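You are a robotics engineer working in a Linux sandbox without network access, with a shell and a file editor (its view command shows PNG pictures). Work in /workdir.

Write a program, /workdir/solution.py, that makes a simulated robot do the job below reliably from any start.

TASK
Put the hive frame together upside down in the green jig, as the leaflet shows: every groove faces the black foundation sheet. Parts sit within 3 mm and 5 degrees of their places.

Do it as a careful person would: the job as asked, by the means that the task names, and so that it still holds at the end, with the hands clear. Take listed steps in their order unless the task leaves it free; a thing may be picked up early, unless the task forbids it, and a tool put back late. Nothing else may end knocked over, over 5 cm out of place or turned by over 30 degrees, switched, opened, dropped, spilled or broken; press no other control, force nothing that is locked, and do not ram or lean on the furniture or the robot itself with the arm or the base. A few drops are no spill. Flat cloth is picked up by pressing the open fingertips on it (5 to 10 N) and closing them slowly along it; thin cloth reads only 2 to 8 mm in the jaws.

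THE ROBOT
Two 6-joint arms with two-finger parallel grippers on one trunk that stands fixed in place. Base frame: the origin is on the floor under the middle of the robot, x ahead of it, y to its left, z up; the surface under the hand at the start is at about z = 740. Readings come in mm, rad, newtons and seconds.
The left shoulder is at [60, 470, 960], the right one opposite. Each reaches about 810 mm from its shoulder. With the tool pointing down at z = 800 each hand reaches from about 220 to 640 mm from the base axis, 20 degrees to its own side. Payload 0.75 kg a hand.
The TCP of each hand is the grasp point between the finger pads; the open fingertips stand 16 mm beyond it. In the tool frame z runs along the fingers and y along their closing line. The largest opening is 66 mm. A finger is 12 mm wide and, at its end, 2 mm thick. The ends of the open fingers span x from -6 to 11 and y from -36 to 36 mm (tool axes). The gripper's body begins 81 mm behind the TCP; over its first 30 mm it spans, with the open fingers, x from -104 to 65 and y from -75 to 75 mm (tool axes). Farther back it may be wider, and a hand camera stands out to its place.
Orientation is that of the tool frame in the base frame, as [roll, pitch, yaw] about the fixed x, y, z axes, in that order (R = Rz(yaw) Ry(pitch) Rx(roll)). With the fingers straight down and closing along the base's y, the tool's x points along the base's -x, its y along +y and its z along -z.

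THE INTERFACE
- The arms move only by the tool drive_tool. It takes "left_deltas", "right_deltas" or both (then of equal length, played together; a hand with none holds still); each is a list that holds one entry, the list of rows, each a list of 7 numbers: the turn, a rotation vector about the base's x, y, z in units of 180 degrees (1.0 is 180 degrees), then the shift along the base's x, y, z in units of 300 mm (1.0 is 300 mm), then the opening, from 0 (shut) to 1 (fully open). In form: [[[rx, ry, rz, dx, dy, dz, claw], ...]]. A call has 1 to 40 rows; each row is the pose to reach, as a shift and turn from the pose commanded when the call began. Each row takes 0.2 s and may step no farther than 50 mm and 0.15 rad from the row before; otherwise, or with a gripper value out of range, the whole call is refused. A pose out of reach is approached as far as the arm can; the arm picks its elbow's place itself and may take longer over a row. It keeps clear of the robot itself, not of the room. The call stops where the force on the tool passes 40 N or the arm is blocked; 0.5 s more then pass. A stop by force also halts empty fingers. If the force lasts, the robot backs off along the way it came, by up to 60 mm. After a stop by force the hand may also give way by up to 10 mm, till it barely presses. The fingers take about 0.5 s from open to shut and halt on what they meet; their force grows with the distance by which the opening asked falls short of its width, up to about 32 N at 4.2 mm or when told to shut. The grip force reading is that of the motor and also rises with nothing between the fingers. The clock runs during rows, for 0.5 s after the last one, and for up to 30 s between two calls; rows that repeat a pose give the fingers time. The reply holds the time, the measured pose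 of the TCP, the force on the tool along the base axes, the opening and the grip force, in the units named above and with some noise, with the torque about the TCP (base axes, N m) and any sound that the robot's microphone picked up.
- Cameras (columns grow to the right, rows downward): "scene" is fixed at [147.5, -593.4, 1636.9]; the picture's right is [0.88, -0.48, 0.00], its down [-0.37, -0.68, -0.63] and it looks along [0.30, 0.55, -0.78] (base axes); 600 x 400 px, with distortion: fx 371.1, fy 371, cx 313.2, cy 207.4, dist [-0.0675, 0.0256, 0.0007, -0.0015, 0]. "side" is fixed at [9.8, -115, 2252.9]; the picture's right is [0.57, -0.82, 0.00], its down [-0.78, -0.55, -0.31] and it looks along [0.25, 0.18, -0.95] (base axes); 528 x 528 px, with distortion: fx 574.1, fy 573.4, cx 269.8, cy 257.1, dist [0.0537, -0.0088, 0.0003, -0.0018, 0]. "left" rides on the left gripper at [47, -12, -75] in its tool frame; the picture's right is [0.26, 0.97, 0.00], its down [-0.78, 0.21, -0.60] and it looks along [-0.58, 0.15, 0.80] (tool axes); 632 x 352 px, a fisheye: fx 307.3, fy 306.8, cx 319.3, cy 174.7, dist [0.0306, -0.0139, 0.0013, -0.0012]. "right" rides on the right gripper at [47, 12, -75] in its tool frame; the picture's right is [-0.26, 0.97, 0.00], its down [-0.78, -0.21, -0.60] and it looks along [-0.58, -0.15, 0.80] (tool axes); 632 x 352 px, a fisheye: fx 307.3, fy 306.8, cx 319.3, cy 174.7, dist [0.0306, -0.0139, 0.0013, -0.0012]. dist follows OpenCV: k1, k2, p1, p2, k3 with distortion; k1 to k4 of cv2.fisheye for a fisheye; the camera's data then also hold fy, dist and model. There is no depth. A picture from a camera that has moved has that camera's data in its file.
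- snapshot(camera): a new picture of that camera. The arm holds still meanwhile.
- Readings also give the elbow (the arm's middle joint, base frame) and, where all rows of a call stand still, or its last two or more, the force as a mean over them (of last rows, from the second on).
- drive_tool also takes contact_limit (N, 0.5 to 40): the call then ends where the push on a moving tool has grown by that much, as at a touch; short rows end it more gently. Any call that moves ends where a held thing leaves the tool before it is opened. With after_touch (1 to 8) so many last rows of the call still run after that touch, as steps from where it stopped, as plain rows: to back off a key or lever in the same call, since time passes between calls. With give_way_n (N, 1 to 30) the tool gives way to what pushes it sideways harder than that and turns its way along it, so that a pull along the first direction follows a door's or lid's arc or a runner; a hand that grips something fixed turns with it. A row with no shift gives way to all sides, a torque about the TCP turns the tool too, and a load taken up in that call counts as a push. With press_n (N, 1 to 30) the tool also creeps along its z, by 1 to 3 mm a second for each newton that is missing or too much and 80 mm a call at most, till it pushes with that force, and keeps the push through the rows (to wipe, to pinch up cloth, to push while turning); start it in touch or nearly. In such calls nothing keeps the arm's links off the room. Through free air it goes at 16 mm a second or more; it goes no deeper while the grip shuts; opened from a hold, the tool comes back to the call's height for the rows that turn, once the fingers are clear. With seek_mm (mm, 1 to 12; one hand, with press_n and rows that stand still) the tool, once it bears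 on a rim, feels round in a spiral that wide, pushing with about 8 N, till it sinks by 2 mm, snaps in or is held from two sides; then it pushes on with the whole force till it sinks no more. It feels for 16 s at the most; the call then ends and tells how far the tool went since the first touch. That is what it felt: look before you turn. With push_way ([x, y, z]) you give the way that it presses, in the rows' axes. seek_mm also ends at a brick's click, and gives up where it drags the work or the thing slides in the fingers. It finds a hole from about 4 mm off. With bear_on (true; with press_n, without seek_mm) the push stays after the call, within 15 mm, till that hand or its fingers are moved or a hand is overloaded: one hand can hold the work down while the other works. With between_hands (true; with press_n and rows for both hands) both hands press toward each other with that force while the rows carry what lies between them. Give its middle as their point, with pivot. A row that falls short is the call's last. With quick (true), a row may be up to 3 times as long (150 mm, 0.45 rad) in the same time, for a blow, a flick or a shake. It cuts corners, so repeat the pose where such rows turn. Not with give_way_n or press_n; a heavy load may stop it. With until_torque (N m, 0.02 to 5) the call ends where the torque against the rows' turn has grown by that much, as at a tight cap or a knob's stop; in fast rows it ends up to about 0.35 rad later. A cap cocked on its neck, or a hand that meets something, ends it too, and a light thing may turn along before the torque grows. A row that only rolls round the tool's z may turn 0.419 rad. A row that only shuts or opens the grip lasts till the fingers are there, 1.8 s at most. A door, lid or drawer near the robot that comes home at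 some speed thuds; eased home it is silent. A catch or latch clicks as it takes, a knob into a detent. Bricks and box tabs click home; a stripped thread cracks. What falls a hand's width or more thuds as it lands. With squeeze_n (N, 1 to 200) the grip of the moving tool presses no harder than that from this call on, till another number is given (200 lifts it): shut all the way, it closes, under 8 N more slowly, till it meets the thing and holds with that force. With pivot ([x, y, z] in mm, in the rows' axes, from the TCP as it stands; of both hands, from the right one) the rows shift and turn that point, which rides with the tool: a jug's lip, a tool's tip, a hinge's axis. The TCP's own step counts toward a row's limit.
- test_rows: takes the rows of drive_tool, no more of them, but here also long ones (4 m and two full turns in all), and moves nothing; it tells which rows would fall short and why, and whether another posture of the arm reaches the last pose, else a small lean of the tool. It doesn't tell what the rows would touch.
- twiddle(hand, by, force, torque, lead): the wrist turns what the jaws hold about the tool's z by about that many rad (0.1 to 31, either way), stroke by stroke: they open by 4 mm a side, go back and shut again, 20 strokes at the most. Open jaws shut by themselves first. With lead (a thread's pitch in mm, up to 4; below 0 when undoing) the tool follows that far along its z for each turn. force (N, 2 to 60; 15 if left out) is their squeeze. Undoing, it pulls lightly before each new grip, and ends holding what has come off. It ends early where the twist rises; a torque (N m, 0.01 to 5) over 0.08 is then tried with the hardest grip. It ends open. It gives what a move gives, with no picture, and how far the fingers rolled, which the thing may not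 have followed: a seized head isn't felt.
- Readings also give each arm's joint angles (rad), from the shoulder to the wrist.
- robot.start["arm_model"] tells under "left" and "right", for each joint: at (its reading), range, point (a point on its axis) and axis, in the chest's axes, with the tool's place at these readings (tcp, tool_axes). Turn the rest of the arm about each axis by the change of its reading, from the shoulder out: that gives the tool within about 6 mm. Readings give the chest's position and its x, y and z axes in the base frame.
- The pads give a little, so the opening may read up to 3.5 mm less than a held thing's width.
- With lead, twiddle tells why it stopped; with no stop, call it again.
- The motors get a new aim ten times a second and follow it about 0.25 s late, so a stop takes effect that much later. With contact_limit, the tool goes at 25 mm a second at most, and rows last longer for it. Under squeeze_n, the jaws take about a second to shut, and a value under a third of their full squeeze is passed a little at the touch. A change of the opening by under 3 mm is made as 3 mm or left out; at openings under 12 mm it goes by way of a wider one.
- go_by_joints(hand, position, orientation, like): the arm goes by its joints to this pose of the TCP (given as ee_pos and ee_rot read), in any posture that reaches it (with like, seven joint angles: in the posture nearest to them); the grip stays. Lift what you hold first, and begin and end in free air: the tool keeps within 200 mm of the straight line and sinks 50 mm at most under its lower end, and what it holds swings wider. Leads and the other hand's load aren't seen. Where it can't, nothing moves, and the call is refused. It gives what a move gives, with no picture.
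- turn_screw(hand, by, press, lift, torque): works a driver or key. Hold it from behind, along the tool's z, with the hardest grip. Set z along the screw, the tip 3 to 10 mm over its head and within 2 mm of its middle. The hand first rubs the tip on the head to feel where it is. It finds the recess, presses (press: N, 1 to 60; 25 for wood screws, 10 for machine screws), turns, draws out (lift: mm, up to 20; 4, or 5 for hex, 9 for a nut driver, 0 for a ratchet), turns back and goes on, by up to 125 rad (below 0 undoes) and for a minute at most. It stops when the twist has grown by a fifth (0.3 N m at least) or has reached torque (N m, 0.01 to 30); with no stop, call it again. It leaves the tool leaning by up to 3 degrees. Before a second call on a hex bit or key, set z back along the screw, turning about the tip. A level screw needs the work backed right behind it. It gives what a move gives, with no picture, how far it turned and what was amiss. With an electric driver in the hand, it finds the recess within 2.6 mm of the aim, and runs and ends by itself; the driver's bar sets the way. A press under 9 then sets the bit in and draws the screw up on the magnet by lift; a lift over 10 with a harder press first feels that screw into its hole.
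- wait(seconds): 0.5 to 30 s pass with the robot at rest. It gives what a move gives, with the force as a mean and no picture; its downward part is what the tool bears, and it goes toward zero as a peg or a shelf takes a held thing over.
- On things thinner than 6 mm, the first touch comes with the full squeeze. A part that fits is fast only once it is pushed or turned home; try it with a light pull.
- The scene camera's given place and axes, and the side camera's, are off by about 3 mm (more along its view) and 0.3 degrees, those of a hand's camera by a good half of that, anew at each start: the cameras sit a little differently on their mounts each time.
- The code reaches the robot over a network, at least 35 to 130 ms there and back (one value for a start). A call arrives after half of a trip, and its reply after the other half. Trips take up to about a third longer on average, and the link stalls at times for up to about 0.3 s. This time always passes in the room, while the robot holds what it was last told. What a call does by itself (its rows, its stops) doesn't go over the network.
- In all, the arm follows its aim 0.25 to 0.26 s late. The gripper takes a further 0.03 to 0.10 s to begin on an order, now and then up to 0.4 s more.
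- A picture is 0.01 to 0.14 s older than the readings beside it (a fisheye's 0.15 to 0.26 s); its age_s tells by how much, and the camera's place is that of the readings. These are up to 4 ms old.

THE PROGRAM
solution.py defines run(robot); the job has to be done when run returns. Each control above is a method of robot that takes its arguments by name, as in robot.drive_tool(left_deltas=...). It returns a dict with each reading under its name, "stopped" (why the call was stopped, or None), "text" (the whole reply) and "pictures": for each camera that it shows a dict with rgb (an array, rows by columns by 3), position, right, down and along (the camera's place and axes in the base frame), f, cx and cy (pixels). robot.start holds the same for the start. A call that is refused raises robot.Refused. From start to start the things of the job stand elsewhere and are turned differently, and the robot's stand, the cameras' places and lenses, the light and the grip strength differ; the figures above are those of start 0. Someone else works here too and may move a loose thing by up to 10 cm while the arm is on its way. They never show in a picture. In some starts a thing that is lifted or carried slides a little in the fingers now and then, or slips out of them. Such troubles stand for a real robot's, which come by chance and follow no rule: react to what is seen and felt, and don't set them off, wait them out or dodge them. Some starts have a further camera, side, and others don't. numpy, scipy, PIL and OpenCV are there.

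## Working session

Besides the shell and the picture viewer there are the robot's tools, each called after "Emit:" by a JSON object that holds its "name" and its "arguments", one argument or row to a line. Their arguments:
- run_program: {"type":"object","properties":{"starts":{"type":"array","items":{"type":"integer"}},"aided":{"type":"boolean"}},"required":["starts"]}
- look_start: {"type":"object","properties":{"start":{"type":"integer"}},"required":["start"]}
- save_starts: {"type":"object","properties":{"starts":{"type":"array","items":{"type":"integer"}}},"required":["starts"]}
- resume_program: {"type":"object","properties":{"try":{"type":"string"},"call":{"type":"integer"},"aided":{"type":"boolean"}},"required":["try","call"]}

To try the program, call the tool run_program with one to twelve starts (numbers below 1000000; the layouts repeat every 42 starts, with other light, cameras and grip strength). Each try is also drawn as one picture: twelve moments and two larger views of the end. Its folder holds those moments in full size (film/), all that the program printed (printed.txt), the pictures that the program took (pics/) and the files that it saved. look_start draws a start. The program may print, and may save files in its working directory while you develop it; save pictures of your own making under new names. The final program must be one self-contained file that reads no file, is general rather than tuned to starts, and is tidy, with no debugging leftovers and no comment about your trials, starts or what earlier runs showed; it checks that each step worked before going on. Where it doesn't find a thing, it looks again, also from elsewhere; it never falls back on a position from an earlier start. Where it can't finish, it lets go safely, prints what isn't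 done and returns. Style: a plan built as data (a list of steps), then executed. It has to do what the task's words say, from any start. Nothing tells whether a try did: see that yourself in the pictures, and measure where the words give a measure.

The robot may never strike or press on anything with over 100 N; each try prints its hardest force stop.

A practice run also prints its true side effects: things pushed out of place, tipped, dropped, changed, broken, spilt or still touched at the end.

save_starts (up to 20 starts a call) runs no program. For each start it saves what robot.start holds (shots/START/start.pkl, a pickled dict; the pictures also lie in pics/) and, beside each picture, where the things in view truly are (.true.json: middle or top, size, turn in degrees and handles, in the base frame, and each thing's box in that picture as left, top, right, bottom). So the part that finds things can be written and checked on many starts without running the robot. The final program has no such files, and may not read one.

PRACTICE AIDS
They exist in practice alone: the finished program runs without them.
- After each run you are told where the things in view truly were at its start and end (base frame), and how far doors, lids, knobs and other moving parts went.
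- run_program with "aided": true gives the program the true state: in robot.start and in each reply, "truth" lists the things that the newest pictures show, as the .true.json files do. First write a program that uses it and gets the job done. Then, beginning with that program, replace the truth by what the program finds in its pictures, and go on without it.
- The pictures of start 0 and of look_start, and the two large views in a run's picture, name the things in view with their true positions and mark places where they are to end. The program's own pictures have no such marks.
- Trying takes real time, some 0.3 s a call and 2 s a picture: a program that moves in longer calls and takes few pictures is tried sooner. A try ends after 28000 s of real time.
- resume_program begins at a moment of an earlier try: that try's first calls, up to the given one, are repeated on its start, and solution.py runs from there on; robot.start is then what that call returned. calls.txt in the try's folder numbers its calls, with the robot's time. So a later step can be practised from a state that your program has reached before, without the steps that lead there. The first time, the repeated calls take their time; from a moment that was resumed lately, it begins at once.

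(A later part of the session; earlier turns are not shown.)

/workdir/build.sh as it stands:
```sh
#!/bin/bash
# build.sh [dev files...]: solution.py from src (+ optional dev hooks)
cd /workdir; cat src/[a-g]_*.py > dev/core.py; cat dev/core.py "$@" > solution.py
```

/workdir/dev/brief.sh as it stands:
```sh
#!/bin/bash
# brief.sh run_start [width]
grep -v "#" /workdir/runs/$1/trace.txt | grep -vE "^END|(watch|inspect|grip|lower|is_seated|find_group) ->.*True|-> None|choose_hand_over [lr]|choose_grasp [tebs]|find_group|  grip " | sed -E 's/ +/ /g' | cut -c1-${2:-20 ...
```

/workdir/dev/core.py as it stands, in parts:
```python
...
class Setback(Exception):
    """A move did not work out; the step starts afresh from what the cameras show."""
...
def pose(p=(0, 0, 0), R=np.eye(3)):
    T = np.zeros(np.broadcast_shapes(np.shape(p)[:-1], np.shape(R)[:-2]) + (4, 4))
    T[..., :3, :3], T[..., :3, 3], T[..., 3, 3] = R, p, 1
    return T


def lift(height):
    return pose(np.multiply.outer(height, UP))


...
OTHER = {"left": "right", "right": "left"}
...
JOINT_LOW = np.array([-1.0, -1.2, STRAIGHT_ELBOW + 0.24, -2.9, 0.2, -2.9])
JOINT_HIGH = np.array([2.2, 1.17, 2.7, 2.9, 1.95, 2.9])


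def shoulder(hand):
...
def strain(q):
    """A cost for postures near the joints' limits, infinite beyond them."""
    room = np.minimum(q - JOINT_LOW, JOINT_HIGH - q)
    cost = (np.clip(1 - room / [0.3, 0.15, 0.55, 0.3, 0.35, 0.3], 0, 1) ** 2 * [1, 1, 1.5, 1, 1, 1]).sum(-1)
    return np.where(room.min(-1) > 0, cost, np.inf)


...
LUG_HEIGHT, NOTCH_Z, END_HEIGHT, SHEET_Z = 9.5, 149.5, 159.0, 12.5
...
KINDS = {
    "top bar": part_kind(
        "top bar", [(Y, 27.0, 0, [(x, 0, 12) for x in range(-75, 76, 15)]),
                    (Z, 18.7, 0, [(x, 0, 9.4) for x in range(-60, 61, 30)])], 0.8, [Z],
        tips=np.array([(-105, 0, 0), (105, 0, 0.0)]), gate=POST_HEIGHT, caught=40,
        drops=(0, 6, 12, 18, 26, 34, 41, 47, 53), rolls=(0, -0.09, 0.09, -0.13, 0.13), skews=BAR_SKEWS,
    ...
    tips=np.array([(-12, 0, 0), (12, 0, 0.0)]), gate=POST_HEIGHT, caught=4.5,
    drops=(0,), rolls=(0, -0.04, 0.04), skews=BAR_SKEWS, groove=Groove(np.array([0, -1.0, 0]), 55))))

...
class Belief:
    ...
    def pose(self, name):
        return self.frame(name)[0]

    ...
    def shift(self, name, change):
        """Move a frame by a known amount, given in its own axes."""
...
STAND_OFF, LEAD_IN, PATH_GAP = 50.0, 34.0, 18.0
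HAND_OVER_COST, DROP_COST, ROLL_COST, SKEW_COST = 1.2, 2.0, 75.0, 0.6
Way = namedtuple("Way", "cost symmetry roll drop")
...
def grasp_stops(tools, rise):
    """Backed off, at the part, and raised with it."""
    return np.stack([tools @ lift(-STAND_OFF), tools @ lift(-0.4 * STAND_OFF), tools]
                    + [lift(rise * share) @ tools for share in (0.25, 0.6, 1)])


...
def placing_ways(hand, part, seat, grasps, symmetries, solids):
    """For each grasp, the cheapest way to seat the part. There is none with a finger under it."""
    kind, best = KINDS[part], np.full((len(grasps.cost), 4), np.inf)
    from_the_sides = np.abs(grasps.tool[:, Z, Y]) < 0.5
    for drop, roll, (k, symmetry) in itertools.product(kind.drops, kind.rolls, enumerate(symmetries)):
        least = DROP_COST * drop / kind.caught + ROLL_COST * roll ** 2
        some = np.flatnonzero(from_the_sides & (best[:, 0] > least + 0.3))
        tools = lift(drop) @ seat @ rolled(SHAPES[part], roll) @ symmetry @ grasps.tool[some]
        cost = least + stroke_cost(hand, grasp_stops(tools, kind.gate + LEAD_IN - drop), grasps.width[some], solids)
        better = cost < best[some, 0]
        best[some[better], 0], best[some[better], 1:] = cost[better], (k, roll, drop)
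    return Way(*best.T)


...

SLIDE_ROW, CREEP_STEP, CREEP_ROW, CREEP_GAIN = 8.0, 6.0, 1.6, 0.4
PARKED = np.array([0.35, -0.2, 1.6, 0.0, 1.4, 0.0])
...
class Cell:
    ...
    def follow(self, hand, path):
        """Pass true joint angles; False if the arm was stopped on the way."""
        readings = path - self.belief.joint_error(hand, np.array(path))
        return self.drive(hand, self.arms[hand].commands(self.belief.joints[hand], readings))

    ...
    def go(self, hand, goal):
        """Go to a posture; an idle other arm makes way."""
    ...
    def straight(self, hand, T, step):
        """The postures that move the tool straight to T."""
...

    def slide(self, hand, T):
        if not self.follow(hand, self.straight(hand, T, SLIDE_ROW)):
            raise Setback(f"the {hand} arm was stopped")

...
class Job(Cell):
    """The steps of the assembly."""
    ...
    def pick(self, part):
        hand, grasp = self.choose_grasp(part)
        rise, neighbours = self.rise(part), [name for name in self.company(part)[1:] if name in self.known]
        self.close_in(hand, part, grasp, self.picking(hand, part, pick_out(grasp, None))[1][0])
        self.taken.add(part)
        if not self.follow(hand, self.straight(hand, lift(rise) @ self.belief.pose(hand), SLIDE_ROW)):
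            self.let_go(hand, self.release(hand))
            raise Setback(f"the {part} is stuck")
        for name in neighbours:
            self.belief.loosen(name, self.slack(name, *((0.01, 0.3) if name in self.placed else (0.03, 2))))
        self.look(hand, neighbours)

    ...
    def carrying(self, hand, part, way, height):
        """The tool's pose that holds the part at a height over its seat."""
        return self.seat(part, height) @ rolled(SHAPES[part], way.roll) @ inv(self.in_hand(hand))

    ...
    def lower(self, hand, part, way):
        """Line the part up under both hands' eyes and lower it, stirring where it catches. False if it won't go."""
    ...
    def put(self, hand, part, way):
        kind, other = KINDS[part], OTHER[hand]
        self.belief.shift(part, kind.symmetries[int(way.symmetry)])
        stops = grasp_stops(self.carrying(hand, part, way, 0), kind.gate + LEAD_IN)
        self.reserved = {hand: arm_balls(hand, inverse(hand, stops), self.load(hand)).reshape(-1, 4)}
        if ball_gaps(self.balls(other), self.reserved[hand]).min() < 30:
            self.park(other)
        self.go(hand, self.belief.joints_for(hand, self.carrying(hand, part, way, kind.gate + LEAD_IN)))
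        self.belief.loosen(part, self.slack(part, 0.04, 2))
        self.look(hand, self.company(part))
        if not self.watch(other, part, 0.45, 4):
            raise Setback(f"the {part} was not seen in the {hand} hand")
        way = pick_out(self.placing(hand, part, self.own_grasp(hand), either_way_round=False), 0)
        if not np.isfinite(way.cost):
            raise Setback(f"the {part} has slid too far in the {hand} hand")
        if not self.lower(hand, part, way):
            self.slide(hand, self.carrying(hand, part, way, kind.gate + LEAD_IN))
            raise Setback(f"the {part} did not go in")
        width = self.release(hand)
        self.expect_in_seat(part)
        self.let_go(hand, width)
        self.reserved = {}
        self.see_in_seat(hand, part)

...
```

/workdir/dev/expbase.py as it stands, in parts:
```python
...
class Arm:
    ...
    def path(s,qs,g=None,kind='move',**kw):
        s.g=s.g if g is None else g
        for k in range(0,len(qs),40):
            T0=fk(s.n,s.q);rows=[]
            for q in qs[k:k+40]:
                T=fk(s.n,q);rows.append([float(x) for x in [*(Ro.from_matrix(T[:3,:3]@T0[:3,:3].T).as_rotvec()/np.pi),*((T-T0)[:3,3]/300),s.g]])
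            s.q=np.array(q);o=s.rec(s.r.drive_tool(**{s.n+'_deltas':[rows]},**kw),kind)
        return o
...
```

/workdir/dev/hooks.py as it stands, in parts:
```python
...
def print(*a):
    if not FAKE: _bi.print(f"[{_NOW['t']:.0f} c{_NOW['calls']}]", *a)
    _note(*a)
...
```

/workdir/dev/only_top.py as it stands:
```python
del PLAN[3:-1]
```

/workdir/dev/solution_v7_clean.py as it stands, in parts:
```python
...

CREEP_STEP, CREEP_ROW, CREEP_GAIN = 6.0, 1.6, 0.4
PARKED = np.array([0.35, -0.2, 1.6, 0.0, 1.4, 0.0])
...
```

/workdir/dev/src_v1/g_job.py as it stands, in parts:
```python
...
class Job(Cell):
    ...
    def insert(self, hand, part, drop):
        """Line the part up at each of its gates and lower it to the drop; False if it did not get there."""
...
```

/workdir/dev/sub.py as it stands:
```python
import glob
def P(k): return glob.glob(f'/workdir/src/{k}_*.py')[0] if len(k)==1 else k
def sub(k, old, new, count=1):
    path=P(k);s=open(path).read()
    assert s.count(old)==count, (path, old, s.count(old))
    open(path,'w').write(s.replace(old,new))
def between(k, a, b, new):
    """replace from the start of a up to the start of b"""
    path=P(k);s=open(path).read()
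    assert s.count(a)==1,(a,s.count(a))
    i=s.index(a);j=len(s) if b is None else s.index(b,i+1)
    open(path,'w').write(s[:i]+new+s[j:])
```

```bash
cd /workdir; python3 - <<'E'
import sys; sys.path.insert(0,'dev')
from sub import sub
sub('a','''    """A cost for postures near the joints' limits, infinite beyond them."""
    room = np.minimum(q - JOINT_LOW, JOINT_HIGH - q)
    cost = (np.clip(1 - room / [0.3, 0.15, 0.55, 0.3, 0.35, 0.3], 0, 1) ** 2 * [1, 1, 1.5, 1, 1, 1]).sum(-1)
    return np.where(room.min(-1) > 0, cost, np.inf)
''','''    """A cost for postures near the joints' limits: steep in the reserve beyond them, infinite beyond that."""
    room = np.minimum(q - JOINT_LOW, JOINT_HIGH - q)
    near = np.clip(1 - room / [0.3, 0.15, 0.55, 0.3, 0.35, 0.3], 0, 1) ** 2 * [1, 1, 1.5, 1, 1, 1]
    beyond = np.maximum(-room / JOINT_RESERVE, 0)
    return np.where(beyond.max(-1) < 1, (near + 3 * beyond).sum(-1), np.inf)
''')
sub('a','''JOINT_HIGH = np.array([2.2, 1.17, 2.7, 2.9, 1.95, 2.9])
''','''JOINT_HIGH = np.array([2.2, 1.17, 2.7, 2.9, 1.95, 2.9])
JOINT_RESERVE = np.array([0.04, 0.025, 0.07, 0.04, 0.04, 0.04])
''')
sub('b','rolls=(0, -0.04, 0.04)','rolls=(0, -0.015, 0.015)')
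sub('e','HAND_OVER_COST, DROP_COST, ROLL_COST, SKEW_COST = 1.2, 2.0, 75.0, 0.6','HAND_OVER_COST, DROP_COST, ROLL_COST, SKEW_COST = 1.2, 2.0, 1.3, 0.6')
sub('e','ROLL_COST * roll ** 2','ROLL_COST * (roll and roll / max(kind.rolls)) ** 2')
sub('f','''    def slide(self, hand, T):
        if not self.follow(hand, self.straight(hand, T, SLIDE_ROW)):
''','''    def try_to_slide(self, hand, T):
        return self.follow(hand, self.straight(hand, T, 8))

    def slide(self, hand, T):
        if not self.try_to_slide(hand, T):
''')
sub('f','SLIDE_ROW, CREEP_STEP, CREEP_ROW, CREEP_GAIN = 8.0, 6.0, 1.6, 0.4','CREEP_STEP, CREEP_ROW, CREEP_GAIN = 6.0, 1.6, 0.4')
sub('g','self.follow(hand, self.straight(hand, lift(rise) @ self.belief.pose(hand), SLIDE_ROW))','self.try_to_slide(hand, lift(rise) @ self.belief.pose(hand))')
sub('g','''        if not self.lower(hand, part, way):
            self.slide(hand, self.carrying(hand, part, way, kind.gate + LEAD_IN))
            raise Setback(f"the {part} did not go in")
''','''        if not self.lower(hand, part, way) and self.try_to_slide(hand, self.carrying(hand, part, way, clear)):
            raise Setback(f"the {part} did not go in")
''')
sub('g','''        kind, other = KINDS[part], OTHER[hand]
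        self.belief.shift(part, kind.symmetries[int(way.symmetry)])
        stops = grasp_stops(self.carrying(hand, part, way, 0), kind.gate + LEAD_IN)
''','''        """Seat the part and let go. One that won't go in is drawn out again, unless it is stuck."""
        other, clear = OTHER[hand], KINDS[part].gate + LEAD_IN
        self.belief.shift(part, KINDS[part].symmetries[int(way.symmetry)])
        stops = grasp_stops(self.carrying(hand, part, way, 0), clear)
''')
sub('g','self.carrying(hand, part, way, kind.gate + LEAD_IN)))','self.carrying(hand, part, way, clear)))')
E
./build.sh dev/hooks.py; awk 'length>120' dev/core.py; cd dev; OMP_NUM_THREADS=1 python3 far.py | grep -v none
```

```text
540 30
   top bar left 578 cost 0.76 roll 0.00 drop 6 tcp [ 0.   19.   18.93] z [-0.   -0.5  -0.87] w 27.0
   top bar right 338 cost 2.25 roll 0.00 drop 26 tcp [  0.   -21.13  17.14] z [ 0.    0.77 -0.64] w 27.0
   end bar A left 579 cost 0.00 roll 0.00 drop 0 tcp [-1.73 97.8  75.  ] z [ 0.87  0.   -0.5 ] w 9.6
   end bar B left 1 cost 6.14 roll 0.01 drop 0 tcp [  0.   -84.81 127.5 ] z [-0.   -0.87 -0.5 ] w 28.4
   end bar B right 503 cost 0.00 roll 0.00 drop 0 tcp [ -1.73 -97.8   75.  ] z [ 0.87 -0.   -0.5 ] w 9.6
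   sheet left 1648 cost 1.38 roll 0.00 drop 24 tcp [  0.    46.73 141.5 ] z [ 0.   -0.87 -0.5 ] w 3.0
   sheet right 1356 cost 1.72 roll 0.00 drop 36 tcp [  0.   -46.88 141.18] z [-0.    0.94 -0.34] w 3.0
   bottom bar left 664 cost 0.04 roll 0.00 drop 0 tcp [  0.    16.53 155.79] z [-0.   -0.77 -0.64] w 25.2
   bottom bar right 476 cost 0.30 roll 0.00 drop 0 tcp [  0.   -36.93 158.5 ] z [-0.    0.87 -0.5 ] w 25.2
590 30
   top bar left 310 cost 3.12 roll -0.09 drop 26 tcp [ 0.   35.14 18.13] z [-0.   -0.64 -0.77] w 27.0
   top bar right 130 cost 5.21 roll -0.09 drop 53 tcp [  0.   -66.93  16.  ] z [ 0.    0.87 -0.5 ] w 27.0
   end bar A left 471 cost 0.00 roll 0.00 drop 0 tcp [-1.73 97.8  75.  ] z [ 0.87  0.   -0.5 ] w 9.6
   end bar B right 382 cost 0.00 roll 0.00 drop 0 tcp [ -1.73 -97.8   75.  ] z [ 0.87 -0.   -0.5 ] w 9.6
   sheet left 1152 cost 2.10 roll 0.00 drop 50 tcp [  0.   47.  140.5] z [-0. -1. -0.] w 3.0
   sheet right 808 cost 2.67 roll 0.00 drop 36 tcp [  0.   -89.88 141.89] z [ 0.    0.98 -0.17] w 3.0
   bottom bar left 420 cost 0.56 roll 0.00 drop 0 tcp [  0.    36.93 158.5 ] z [-0.   -0.87 -0.5 ] w 25.2
   bottom bar right 232 cost 1.61 roll 0.00 drop 0 tcp [  0.   -76.88 155.18] z [-0.    0.94 -0.34] w 25.2
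600 -20
   top bar left 90 cost 5.65 roll -0.09 drop 53 tcp [ 0.   81.13 17.14] z [-0.   -0.77 -0.64] w 27.0
   top bar right 246 cost 4.13 roll -0.09 drop 47 tcp [  0.   -51.13  17.14] z [ 0.    0.77 -0.64] w 27.0
   end bar A left 359 cost 0.00 roll 0.00 drop 0 tcp [-1.73 97.8  75.  ] z [ 0.87  0.   -0.5 ] w 9.6
   end bar B right 430 cost 0.00 roll 0.00 drop 0 tcp [ -1.73 -97.8   75.  ] z [ 0.87 -0.   -0.5 ] w 9.6
   sheet left 712 cost 2.91 roll 0.00 drop 36 tcp [  0.    89.88 141.89] z [ 0.   -0.98 -0.17] w 3.0
   sheet right 976 cost 2.37 roll 0.00 drop 50 tcp [  0.  -47.  140.5] z [-0.  1.  0.] w 3.0
   bottom bar left 196 cost 1.84 roll 0.00 drop 0 tcp [  0.    76.88 155.18] z [-0.   -0.94 -0.34] w 25.2
   bottom bar right 330 cost 1.11 roll 0.00 drop 0 tcp [  0.   -51.93 158.5 ] z [-0.    0.87 -0.5 ] w 25.2
635 80
   top bar left 162 cost 5.20 roll -0.09 drop 53 tcp [ 0.   66.13 17.14] z [-0.   -0.77 -0.64] w 27.0
   end bar A left 365 cost 0.00 roll 0.00 drop 0 tcp [-1.88 97.8  74.68] z [ 0.94  0.   -0.34] w 9.6
   end bar B right 42 cost 1.31 roll 0.00 drop 0 tcp [ -7.52 -97.8  140.74] z [ 0.94 -0.   -0.34] w 9.6
   sheet left 568 cost 3.38 roll 0.00 drop 50 tcp [  0.   84.  140.5] z [-0. -1. -0.] w 3.0
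   bottom bar left 204 cost 2.11 roll 0.00 drop 0 tcp [  0.    76.88 155.18] z [-0.   -0.94 -0.34] w 25.2
640 80
   top bar left 118 cost 5.84 roll -0.13 drop 53 tcp [ 0.   66.13 17.14] z [-0.   -0.77 -0.64] w 27.0
   end bar A left 343 cost 0.00 roll 0.00 drop 0 tcp [-1.88 97.8  74.68] z [ 0.94  0.   -0.34] w 9.6
   end bar B right 28 cost 1.85 roll 0.00 drop 0 tcp [ -7.52 -97.8  140.74] z [ 0.94 -0.   -0.34] w 9.6
   sheet left 388 cost 3.92 roll 0.00 drop 50 tcp [  0.   90.  140.5] z [-0. -1. -0.] w 3.0
   bottom bar left 160 cost 2.64 roll 0.00 drop 0 tcp [  0.    82.52 157.24] z [-0.   -0.94 -0.34] w 25.2
644 80
   top bar left 70 cost 6.56 roll -0.13 drop 53 tcp [ 0.   81.13 17.14] z [-0.   -0.77 -0.64] w 27.0
   end bar A left 307 cost 0.00 roll 0.00 drop 0 tcp [-1.88 97.8  74.68] z [ 0.94  0.   -0.34] w 9.6
   end bar B right 16 cost 2.29 roll 0.00 drop 0 tcp [-12.22 -97.8  142.45] z [ 0.94 -0.   -0.34] w 9.6
   sheet left 268 cost 5.02 roll 0.00 drop 90 tcp [  0.   90.  123.5] z [-0. -1. -0.] w 3.0
   bottom bar left 100 cost 3.14 roll -0.05 drop 0 tcp [  0.    82.52 157.24] z [-0.   -0.94 -0.34] w 25.2
648 80
   top bar left 36 cost 7.15 roll -0.13 drop 53 tcp [ 0.   81.13 17.14] z [-0.   -0.77 -0.64] w 27.0
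   end bar A left 281 cost 0.00 roll 0.00 drop 0 tcp [-1.88 97.8  74.68] z [ 0.94  0.   -0.34] w 9.6
   end bar B right 10 cost 3.64 roll 0.01 drop 0 tcp [-12.22 -97.8  142.45] z [ 0.94 -0.   -0.34] w 9.6
   sheet left 88 cost 7.25 roll 0.00 drop 110 tcp [  0.   90.  103.5] z [-0. -1. -0.] w 3.0
   bottom bar left 52 cost 3.90 roll -0.05 drop 0 tcp [  0.    82.52 157.24] z [-0.   -0.94 -0.34] w 25.2
652 80
   top bar left 10 cost 8.77 roll -0.13 drop 53 tcp [ 0.   84.96 20.36] z [-0.   -0.77 -0.64] w 27.0
   end bar A left 269 cost 0.00 roll 0.00 drop 0 tcp [-1.88 97.8  74.68] z [ 0.94  0.   -0.34] w 9.6
   end bar B right 4 cost 5.46 roll 0.01 drop 0 tcp [-14.1  -97.8  143.13] z [ 0.94 -0.   -0.34] w 9.6
   bottom bar left 12 cost 5.38 roll -0.09 drop 0 tcp [  0.    87.22 158.95] z [-0.   -0.94 -0.34] w 25.2
```

```bash
cd /workdir; python3 - <<'E'
import sys; sys.path.insert(0,'dev')
from sub import sub
sub('e','''        least = DROP_COST * drop / kind.caught + ROLL_COST * (roll and roll / max(kind.rolls)) ** 2
''','''        fall, slant = drop / kind.caught, roll and roll / max(kind.rolls)
        least = DROP_COST * max(fall, fall ** 2) + ROLL_COST * slant ** 2
''')
E
cat > dev/misdrop.py <<'E'


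_carry = Job.carrying
_MIS = {}
def _carry2(self, hand, part, way, height):
    off = _MIS.setdefault(id(self), float(np.random.default_rng(int(abs(self.robot.start["left_ee_pos"][0]) * 10)).choice([-14, -9, -5, 5, 9, 14])))
    if off and height < 20: height = 20
    return pose(self.belief.pose("jig")[:3, 0] * off) @ _carry(self, hand, part, way, height)
Job.carrying = _carry2
_exp = Job.expect_in_seat
def _exp2(self, part):
    print("offset was", _MIS.get(id(self))); _MIS[id(self)] = 0
    _exp(self, part)
Job.expect_in_seat = _exp2
E
./build.sh dev/hooks.py dev/only_top.py dev/misdrop.py
```

```text
(no output)
```

Emit:
{"name": "run_program", "arguments": {
  "starts": [35,77,119,161,58,60,41,32],
  "aided": true
}}

```text
start 35: the program ran to its end; ended at 406 s after 164 calls; force stops 0; side effects: none; picture: runs/035_start35/film.png
truly, at the start (base frame, mm): frame top bar middle [534.0, -187.0, 769.0], turned -96.0 degrees; frame end bar middle [497.0, 424.0, 829.0], turned -55.0 degrees; frame end bar middle [555.0, 342.0, 829.0], turned -55.0 degrees; foundation sheet middle [579.0, 421.0, 820.0], turned -55.0 degrees; frame bottom bar middle [593.0, -193.0, 765.0], turned -96.0 degrees; bar rest middle [563.0, -190.0, 750.0], turned -96.0 degrees
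truly, at the end (base frame, mm): frame top bar middle [641.0, 80.0, 764.0], turned -90.0 degrees; frame end bar middle [497.0, 424.0, 829.0], turned -55.0 degrees; frame end bar middle [555.0, 342.0, 829.0], turned -55.0 degrees; foundation sheet middle [579.0, 421.0, 820.0], turned -55.0 degrees; frame bottom bar middle [593.0, -193.0, 765.0], turned -96.0 degrees; frame parts rack middle [551.0, 400.0, 761.0], turned -55.0 degrees; queen cell cup middle [610.0, -495.0, 769.0], turned -90.0 degrees; bar rest middle [563.0, -190.0, 750.0], turned -96.0 degrees
[92 c39] Trying to lay in the top bar: the top bar left the right hand.
[319 c123] offset was 5.0
[335 c132] Trying to lay in the top bar: the top bar is not in its seat.
[385 c155] offset was 0
[406 c164] The frame is together.

start 77: the program ran to its end; ended at 256 s after 125 calls; force stops 0; side effects: none; picture: runs/035_start77/film.png
truly, at the start (base frame, mm): frame top bar middle [534.0, -187.0, 769.0], turned -96.0 degrees; frame end bar middle [497.0, 424.0, 829.0], turned -55.0 degrees; frame end bar middle [555.0, 342.0, 829.0], turned -55.0 degrees; foundation sheet middle [579.0, 421.0, 820.0], turned -55.0 degrees; frame bottom bar middle [593.0, -193.0, 765.0], turned -96.0 degrees; queen cell cup middle [610.0, -595.0, 769.0], turned -90.0 degrees; cell bar middle [525.0, -810.0, 751.0], turned -90.0 degrees; queen cell cup middle [610.0, -545.0, 769.0], turned -90.0 degrees; queen cell cup middle [610.0, -495.0, 769.0], turned -90.0 degrees; cup rack middle [640.0, -545.0, 750.0], turned -90.0 degrees; queen cell cup middle [670.0, -570.0, 769.0], turned -90.0 degrees; queen cell cup middle [670.0, -520.0, 769.0], turned -90.0 degrees
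truly, at the end (base frame, mm): frame top bar middle [640.0, 80.0, 764.0], turned -90.0 degrees; frame end bar middle [497.0, 424.0, 829.0], turned -55.0 degrees; frame end bar middle [555.0, 342.0, 829.0], turned -55.0 degrees; foundation sheet middle [579.0, 421.0, 820.0], turned -55.0 degrees; frame bottom bar middle [593.0, -193.0, 765.0], turned -96.0 degrees; frame parts rack middle [551.0, 400.0, 761.0], turned -55.0 degrees; queen cell cup middle [610.0, -495.0, 769.0], turned -90.0 degrees
[162 c83] offset was -9.0
[178 c92] Trying to lay in the top bar: the top bar is not in its seat.
[231 c116] offset was 0
[256 c125] The frame is together.

start 119: the program ran to its end; ended at 387 s after 188 calls; force stops 0; side effects: none; picture: runs/035_start119/film.png
truly, at the start (base frame, mm): frame top bar middle [534.0, -187.0, 769.0], turned -96.0 degrees; frame end bar middle [497.0, 424.0, 829.0], turned -55.0 degrees; frame end bar middle [555.0, 342.0, 829.0], turned -55.0 degrees; foundation sheet middle [579.0, 421.0, 820.0], turned -55.0 degrees; frame bottom bar middle [593.0, -193.0, 765.0], turned -96.0 degrees; bar rest middle [563.0, -190.0, 750.0], turned -96.0 degrees
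truly, at the end (base frame, mm): frame top bar middle [640.0, 80.0, 764.0], turned -90.0 degrees; frame end bar middle [497.0, 424.0, 829.0], turned -55.0 degrees; frame end bar middle [555.0, 342.0, 829.0], turned -55.0 degrees; foundation sheet middle [579.0, 421.0, 820.0], turned -55.0 degrees; frame bottom bar middle [593.0, -193.0, 765.0], turned -96.0 degrees; frame parts rack middle [551.0, 400.0, 761.0], turned -55.0 degrees; queen cell cup middle [610.0, -495.0, 769.0], turned -90.0 degrees
[178 c87] offset was 14.0
[199 c96] Trying to lay in the top bar: the top bar is not in its seat.
[243 c118] offset was 0
[251 c125] Trying to lay in the top bar: the top bar can't be gripped where it is.
[312 c152] offset was 0
[319 c158] Trying to lay in the top bar: the top bar can't be gripped where it is.
[369 c180] offset was 0
[387 c188] The frame is together.

start 161: the program ran to its end; ended at 354 s after 163 calls; force stops 0; side effects: none; picture: runs/035_start161/film.png
truly, at the start (base frame, mm): frame top bar middle [534.0, -187.0, 769.0], turned -96.0 degrees; frame end bar middle [497.0, 424.0, 829.0], turned -55.0 degrees; frame end bar middle [555.0, 342.0, 829.0], turned -55.0 degrees; foundation sheet middle [579.0, 421.0, 820.0], turned -55.0 degrees; frame bottom bar middle [593.0, -193.0, 765.0], turned -96.0 degrees; frame parts rack middle [551.0, 400.0, 761.0], turned -55.0 degrees; bar rest middle [563.0, -190.0, 750.0], turned -96.0 degrees
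truly, at the end (base frame, mm): frame top bar middle [641.0, 80.0, 764.0], turned -90.0 degrees; frame end bar middle [497.0, 424.0, 829.0], turned -55.0 degrees; frame end bar middle [555.0, 342.0, 829.0], turned -55.0 degrees; foundation sheet middle [579.0, 421.0, 820.0], turned -55.0 degrees; frame bottom bar middle [593.0, -193.0, 765.0], turned -96.0 degrees; frame parts rack middle [551.0, 400.0, 761.0], turned -55.0 degrees; queen cell cup middle [610.0, -495.0, 769.0], turned -90.0 degrees
[175 c85] offset was -14.0
[193 c94] Trying to lay in the top bar: the top bar is not in its seat.
[254 c120] offset was 0
[265 c127] Trying to lay in the top bar: the top bar can't be gripped where it is.
[333 c154] offset was 0
[354 c163] The frame is together.

start 58: the program ran to its end; ended at 277 s after 132 calls; force stops 0; side effects: none; picture: runs/035_start58/film.png
truly, at the start (base frame, mm): frame top bar middle [573.0, -282.0, 769.0], turned -122.0 degrees; frame end bar middle [504.0, 330.0, 829.0], turned -127.0 degrees; frame end bar middle [444.0, 249.0, 829.0], turned -127.0 degrees; foundation sheet middle [526.0, 251.0, 820.0], turned -127.0 degrees; frame bottom bar middle [624.0, -314.0, 765.0], turned -122.0 degrees; frame parts rack middle [498.0, 272.0, 761.0], turned -127.0 degrees; bar rest middle [599.0, -298.0, 750.0], turned -122.0 degrees
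truly, at the end (base frame, mm): frame top bar middle [591.0, 30.0, 764.0], turned -90.0 degrees; frame end bar middle [504.0, 330.0, 829.0], turned -127.0 degrees; frame end bar middle [444.0, 249.0, 829.0], turned -127.0 degrees; foundation sheet middle [526.0, 251.0, 820.0], turned -127.0 degrees; frame bottom bar middle [624.0, -314.0, 765.0], turned -122.0 degrees; frame parts rack middle [498.0, 272.0, 761.0], turned -127.0 degrees; bar rest middle [599.0, -298.0, 750.0], turned -122.0 degrees; queen cell cup middle [560.0, -545.0, 769.0], turned -90.0 degrees
[195 c91] offset was 14.0
[211 c100] Trying to lay in the top bar: the top bar is not in its seat.
[258 c123] offset was 0
[277 c132] The frame is together.

start 60: the program ran to its end; ended at 315 s after 141 calls; force stops 0; side effects: none; picture: runs/035_start60/film.png
truly, at the start (base frame, mm): frame top bar middle [475.0, -306.0, 769.0], turned -74.0 degrees; frame end bar middle [497.0, 412.0, 829.0], turned -94.0 degrees; frame end bar middle [490.0, 312.0, 829.0], turned -94.0 degrees; foundation sheet middle [558.0, 357.0, 820.0], turned -94.0 degrees; frame bottom bar middle [532.0, -290.0, 765.0], turned -74.0 degrees; bar rest middle [503.0, -298.0, 750.0], turned -74.0 degrees
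truly, at the end (base frame, mm): frame top bar middle [590.0, 30.0, 764.0], turned -90.0 degrees; frame end bar middle [497.0, 412.0, 829.0], turned -94.0 degrees; frame end bar middle [490.0, 312.0, 829.0], turned -94.0 degrees; foundation sheet middle [558.0, 357.0, 820.0], turned -94.0 degrees; frame bottom bar middle [532.0, -290.0, 765.0], turned -74.0 degrees; frame parts rack middle [523.0, 360.0, 761.0], turned -94.0 degrees; bar rest middle [503.0, -298.0, 750.0], turned -74.0 degrees; queen cell cup middle [560.0, -545.0, 769.0], turned -90.0 degrees
[222 c100] offset was 9.0
[244 c110] Trying to lay in the top bar: the top bar is not in its seat.
[292 c132] offset was 0
[314 c141] The frame is together.

start 41: the program ran to its end; ended at 245 s after 111 calls; force stops 0; side effects: none; picture: runs/035_start41/film.png
truly, at the start (base frame, mm): frame top bar middle [473.0, -287.0, 769.0], turned -98.0 degrees; frame end bar middle [507.0, 293.0, 829.0], turned -84.0 degrees; frame end bar middle [517.0, 194.0, 829.0], turned -84.0 degrees; foundation sheet middle [577.0, 250.0, 820.0], turned -84.0 degrees; frame bottom bar middle [532.0, -295.0, 765.0], turned -98.0 degrees; bar rest middle [503.0, -291.0, 750.0], turned -98.0 degrees
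truly, at the end (base frame, mm): frame top bar middle [590.0, -20.0, 764.0], turned -90.0 degrees; frame end bar middle [507.0, 293.0, 829.0], turned -84.0 degrees; frame end bar middle [517.0, 194.0, 829.0], turned -84.0 degrees; foundation sheet middle [577.0, 250.0, 820.0], turned -84.0 degrees; frame bottom bar middle [532.0, -295.0, 765.0], turned -98.0 degrees; bar rest middle [503.0, -291.0, 750.0], turned -98.0 degrees; frame parts rack middle [542.0, 246.0, 761.0], turned -84.0 degrees
[159 c73] offset was -9.0
[173 c81] Trying to lay in the top bar: the top bar is not in its seat.
[210 c101] offset was 0
[245 c111] The frame is together.

start 32: the program ran to its end; ended at 300 s after 135 calls; force stops 0; side effects: none; picture: runs/035_start32/film.png
truly, at the start (base frame, mm): frame top bar middle [504.0, -279.0, 769.0], turned -80.0 degrees; frame end bar middle [508.0, 422.0, 829.0], turned -66.0 degrees; frame end bar middle [548.0, 330.0, 829.0], turned -66.0 degrees; foundation sheet middle [588.0, 402.0, 820.0], turned -66.0 degrees; frame bottom bar middle [563.0, -268.0, 765.0], turned -80.0 degrees; bar rest middle [534.0, -274.0, 750.0], turned -80.0 degrees; hive frame leaflet middle [761.0, -32.0, 873.0], turned -88.0 degrees
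truly, at the end (base frame, mm): frame top bar middle [540.0, 80.0, 764.0], turned -90.0 degrees; frame end bar middle [508.0, 422.0, 829.0], turned -66.0 degrees; frame end bar middle [548.0, 330.0, 829.0], turned -66.0 degrees; foundation sheet middle [588.0, 402.0, 820.0], turned -66.0 degrees; frame bottom bar middle [563.0, -268.0, 765.0], turned -80.0 degrees; queen cell cup middle [510.0, -495.0, 769.0], turned -90.0 degrees; bar rest middle [534.0, -274.0, 750.0], turned -80.0 degrees; frame parts rack middle [556.0, 388.0, 761.0], turned -66.0 degrees; queen cell cup middle [510.0, -545.0, 769.0], turned -90.0 degrees; queen cell cup middle [570.0, -520.0, 769.0], turned -90.0 degrees
[199 c93] offset was 14.0
[225 c103] Trying to lay in the top bar: the top bar is not in its seat.
[275 c126] offset was 0
[300 c135] The frame is together.
```

```bash
cd /workdir; for s in 119 161 77; do echo == $s; dev/brief.sh 035_start$s 230 | awk '/nudge/{f=1} f' | grep -vE "watch|inspect|locate|height"; done
```

```text
== 119
[ 203.2 c99] nudge top bar
[ 238.6 c116] creep left False q3 0.96 turn [-0.5 -0.8 0.5] (-1.2 0.3 43) (1.0 0.0 41) (0.8 0.9 36) (2.6 -1.1 35) (0.8 -0.7 30) (-1.4 0.1 22) (1.5 -0.1 18) (-1.0 1.0 12) (0.6 0.2 6) (2.0 -0.3 4) (2.3 0.2 4) (1.9 0.4 4) (1.0 -0.1 4
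offset was 0
[ 251.3 c125] seated? top bar False [ 0.7 -0.1 7. ] 2.4 deg
Trying to lay in the top bar: the top bar can't be gripped where it is.
[ 256.0 c127] nudge top bar
[ 285.3 c141] creep left True q3 1.07 turn [ 0. -0.3 0.1] (0.3 1.9 50) (-2.5 -0.1 42) (2.8 0.1 40) (0.3 -1.9 36) (1.2 1.3 30) (0.6 -0.3 24) (1.2 -0.6 20) (0.7 0.2 13) (-0.6 -0.4 6) (0.3 -0.1 1) (-0.9 0.5 -1)
[ 307.2 c150] creep left True q3 0.98 turn [-0.4 -0.6 0.8] (-0.7 23.0 2) (-0.5 16.5 3) (1.9 13.7 4) (4.1 12.4 4) (5.2 12.3 4) (4.4 13.2 3) (3.6 10.6 4) (3.7 7.4 4) (2.1 1.0 5)
offset was 0
[ 319.2 c158] seated? top bar False [-0. 3.1 7.5] 3.4 deg
Trying to lay in the top bar: the top bar can't be gripped where it is.
[ 327.6 c160] nudge top bar
[ 357.5 c174] creep left True q3 1.10 turn [-0.1 -0.5 -0. ] (1.8 -0.5 51) (1.1 -0.1 48) (-1.3 0.8 40) (1.1 -1.0 36) (0.1 -0.3 31) (-0.2 0.5 26) (-0.2 -0.4 20) (0.4 0.5 14) (-0.0 -1.2 8) (0.4 0.8 2) (0.6 0.5 0)
[ 364.5 c178] creep left True q3 1.05 turn [ 0.2 -0.3 -0.1] (-1.7 13.9 0) (0.1 7.9 2) (0.5 1.2 2) (-0.2 -0.6 1)
offset was 0
[ 376.1 c186] seated? top bar True [-0.1 0. 0.7] 1.3 deg
[ 376.1 c186] seated? top bar True [-0.1 0. 0.7] 1.3 deg
[ 376.1 c186] park left
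[ 380.2 c187] park right
The frame is together.
== 161
[ 199.6 c97] nudge top bar
[ 250.0 c118] creep right False q3 0.96 turn [ 0.8 -0.9 -0.3] (-0.9 1.3 44) (-0.3 -0.8 37) (1.0 -0.7 34) (-0.2 0.6 28) (0.6 0.9 25) (-0.7 -0.0 21) (-0.0 0.6 16) (0.0 -1.1 9) (2.0 -0.7 7) (1.1 0.1 5) (0.9 0.2 5) (1.0 0.3 5) (1.0 0.
offset was 0
[ 265.2 c127] seated? top bar False [ 0.9 -11.8 7.7] 3.1 deg
Trying to lay in the top bar: the top bar can't be gripped where it is.
[ 279.7 c130] nudge top bar
[ 318.5 c147] creep right True q3 1.04 turn [ 0.1 -0.4 -0.2] (-0.0 -0.3 44) (1.0 -0.3 40) (0.6 -0.3 35) (1.9 1.4 33) (-0.7 -0.5 26) (0.6 0.1 23) (-0.4 -0.0 18) (1.2 1.2 15) (0.4 0.0 11) (-0.5 -0.2 7) (0.6 0.8 4) (-0.4 -0.8 1) (-0.
[ 328.8 c152] creep right True q3 0.90 turn [ 0.1 -0.8 0. ] (0.4 -22.5 4) (0.5 -15.3 3) (0.7 -9.4 2) (-0.6 -3.1 1) (0.7 -0.2 2)
offset was 0
[ 345.0 c161] seated? top bar True [0.9 0.4 0.5] 0.2 deg
[ 345.0 c161] seated? top bar True [0.9 0.4 0.5] 0.2 deg
[ 345.0 c161] park left
[ 348.9 c162] park right
The frame is together.
== 77
[ 188.1 c95] nudge top bar
[ 217.4 c109] creep right True q3 1.00 turn [ 0.2 -0.3 0.1] (0.5 -0.3 47) (1.7 0.1 45) (-0.0 0.5 39) (0.0 -0.2 32) (0.6 0.4 28) (-0.0 0.3 23) (-0.8 0.1 15) (0.1 1.0 11) (1.2 1.3 9) (-0.0 -0.1 4) (-0.6 -0.5 0)
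[ 227.0 c114] creep right True q3 0.89 turn [ 0.5 -0.3 -0.3] (0.6 -19.5 4) (-0.4 -13.9 2) (1.3 -9.2 1) (-1.1 -2.0 1) (-0.2 -0.3 1)
offset was 0
[ 246.4 c123] seated? top bar True [-0. 0.2 1. ] 0.5 deg
[ 246.4 c123] seated? top bar True [-0. 0.2 1. ] 0.5 deg
[ 246.4 c123] park left
[ 251.4 c124] park right
The frame is together.
```

```bash
cd /workdir; python3 - <<'E'
import sys; sys.path.insert(0,'dev')
from sub import sub
sub('g','STOP_HEIGHT + 0.6 * LUG_HEIGHT','STOP_HEIGHT + LUG_HEIGHT / 2')
sub('g','STOP_X + abs(T[X, 3]) + 15','STOP_X + abs(T[X, 3]) + 28')
E
./build.sh dev/hooks.py; cp -r src dev/src_v8
```

```text
(no output)
```

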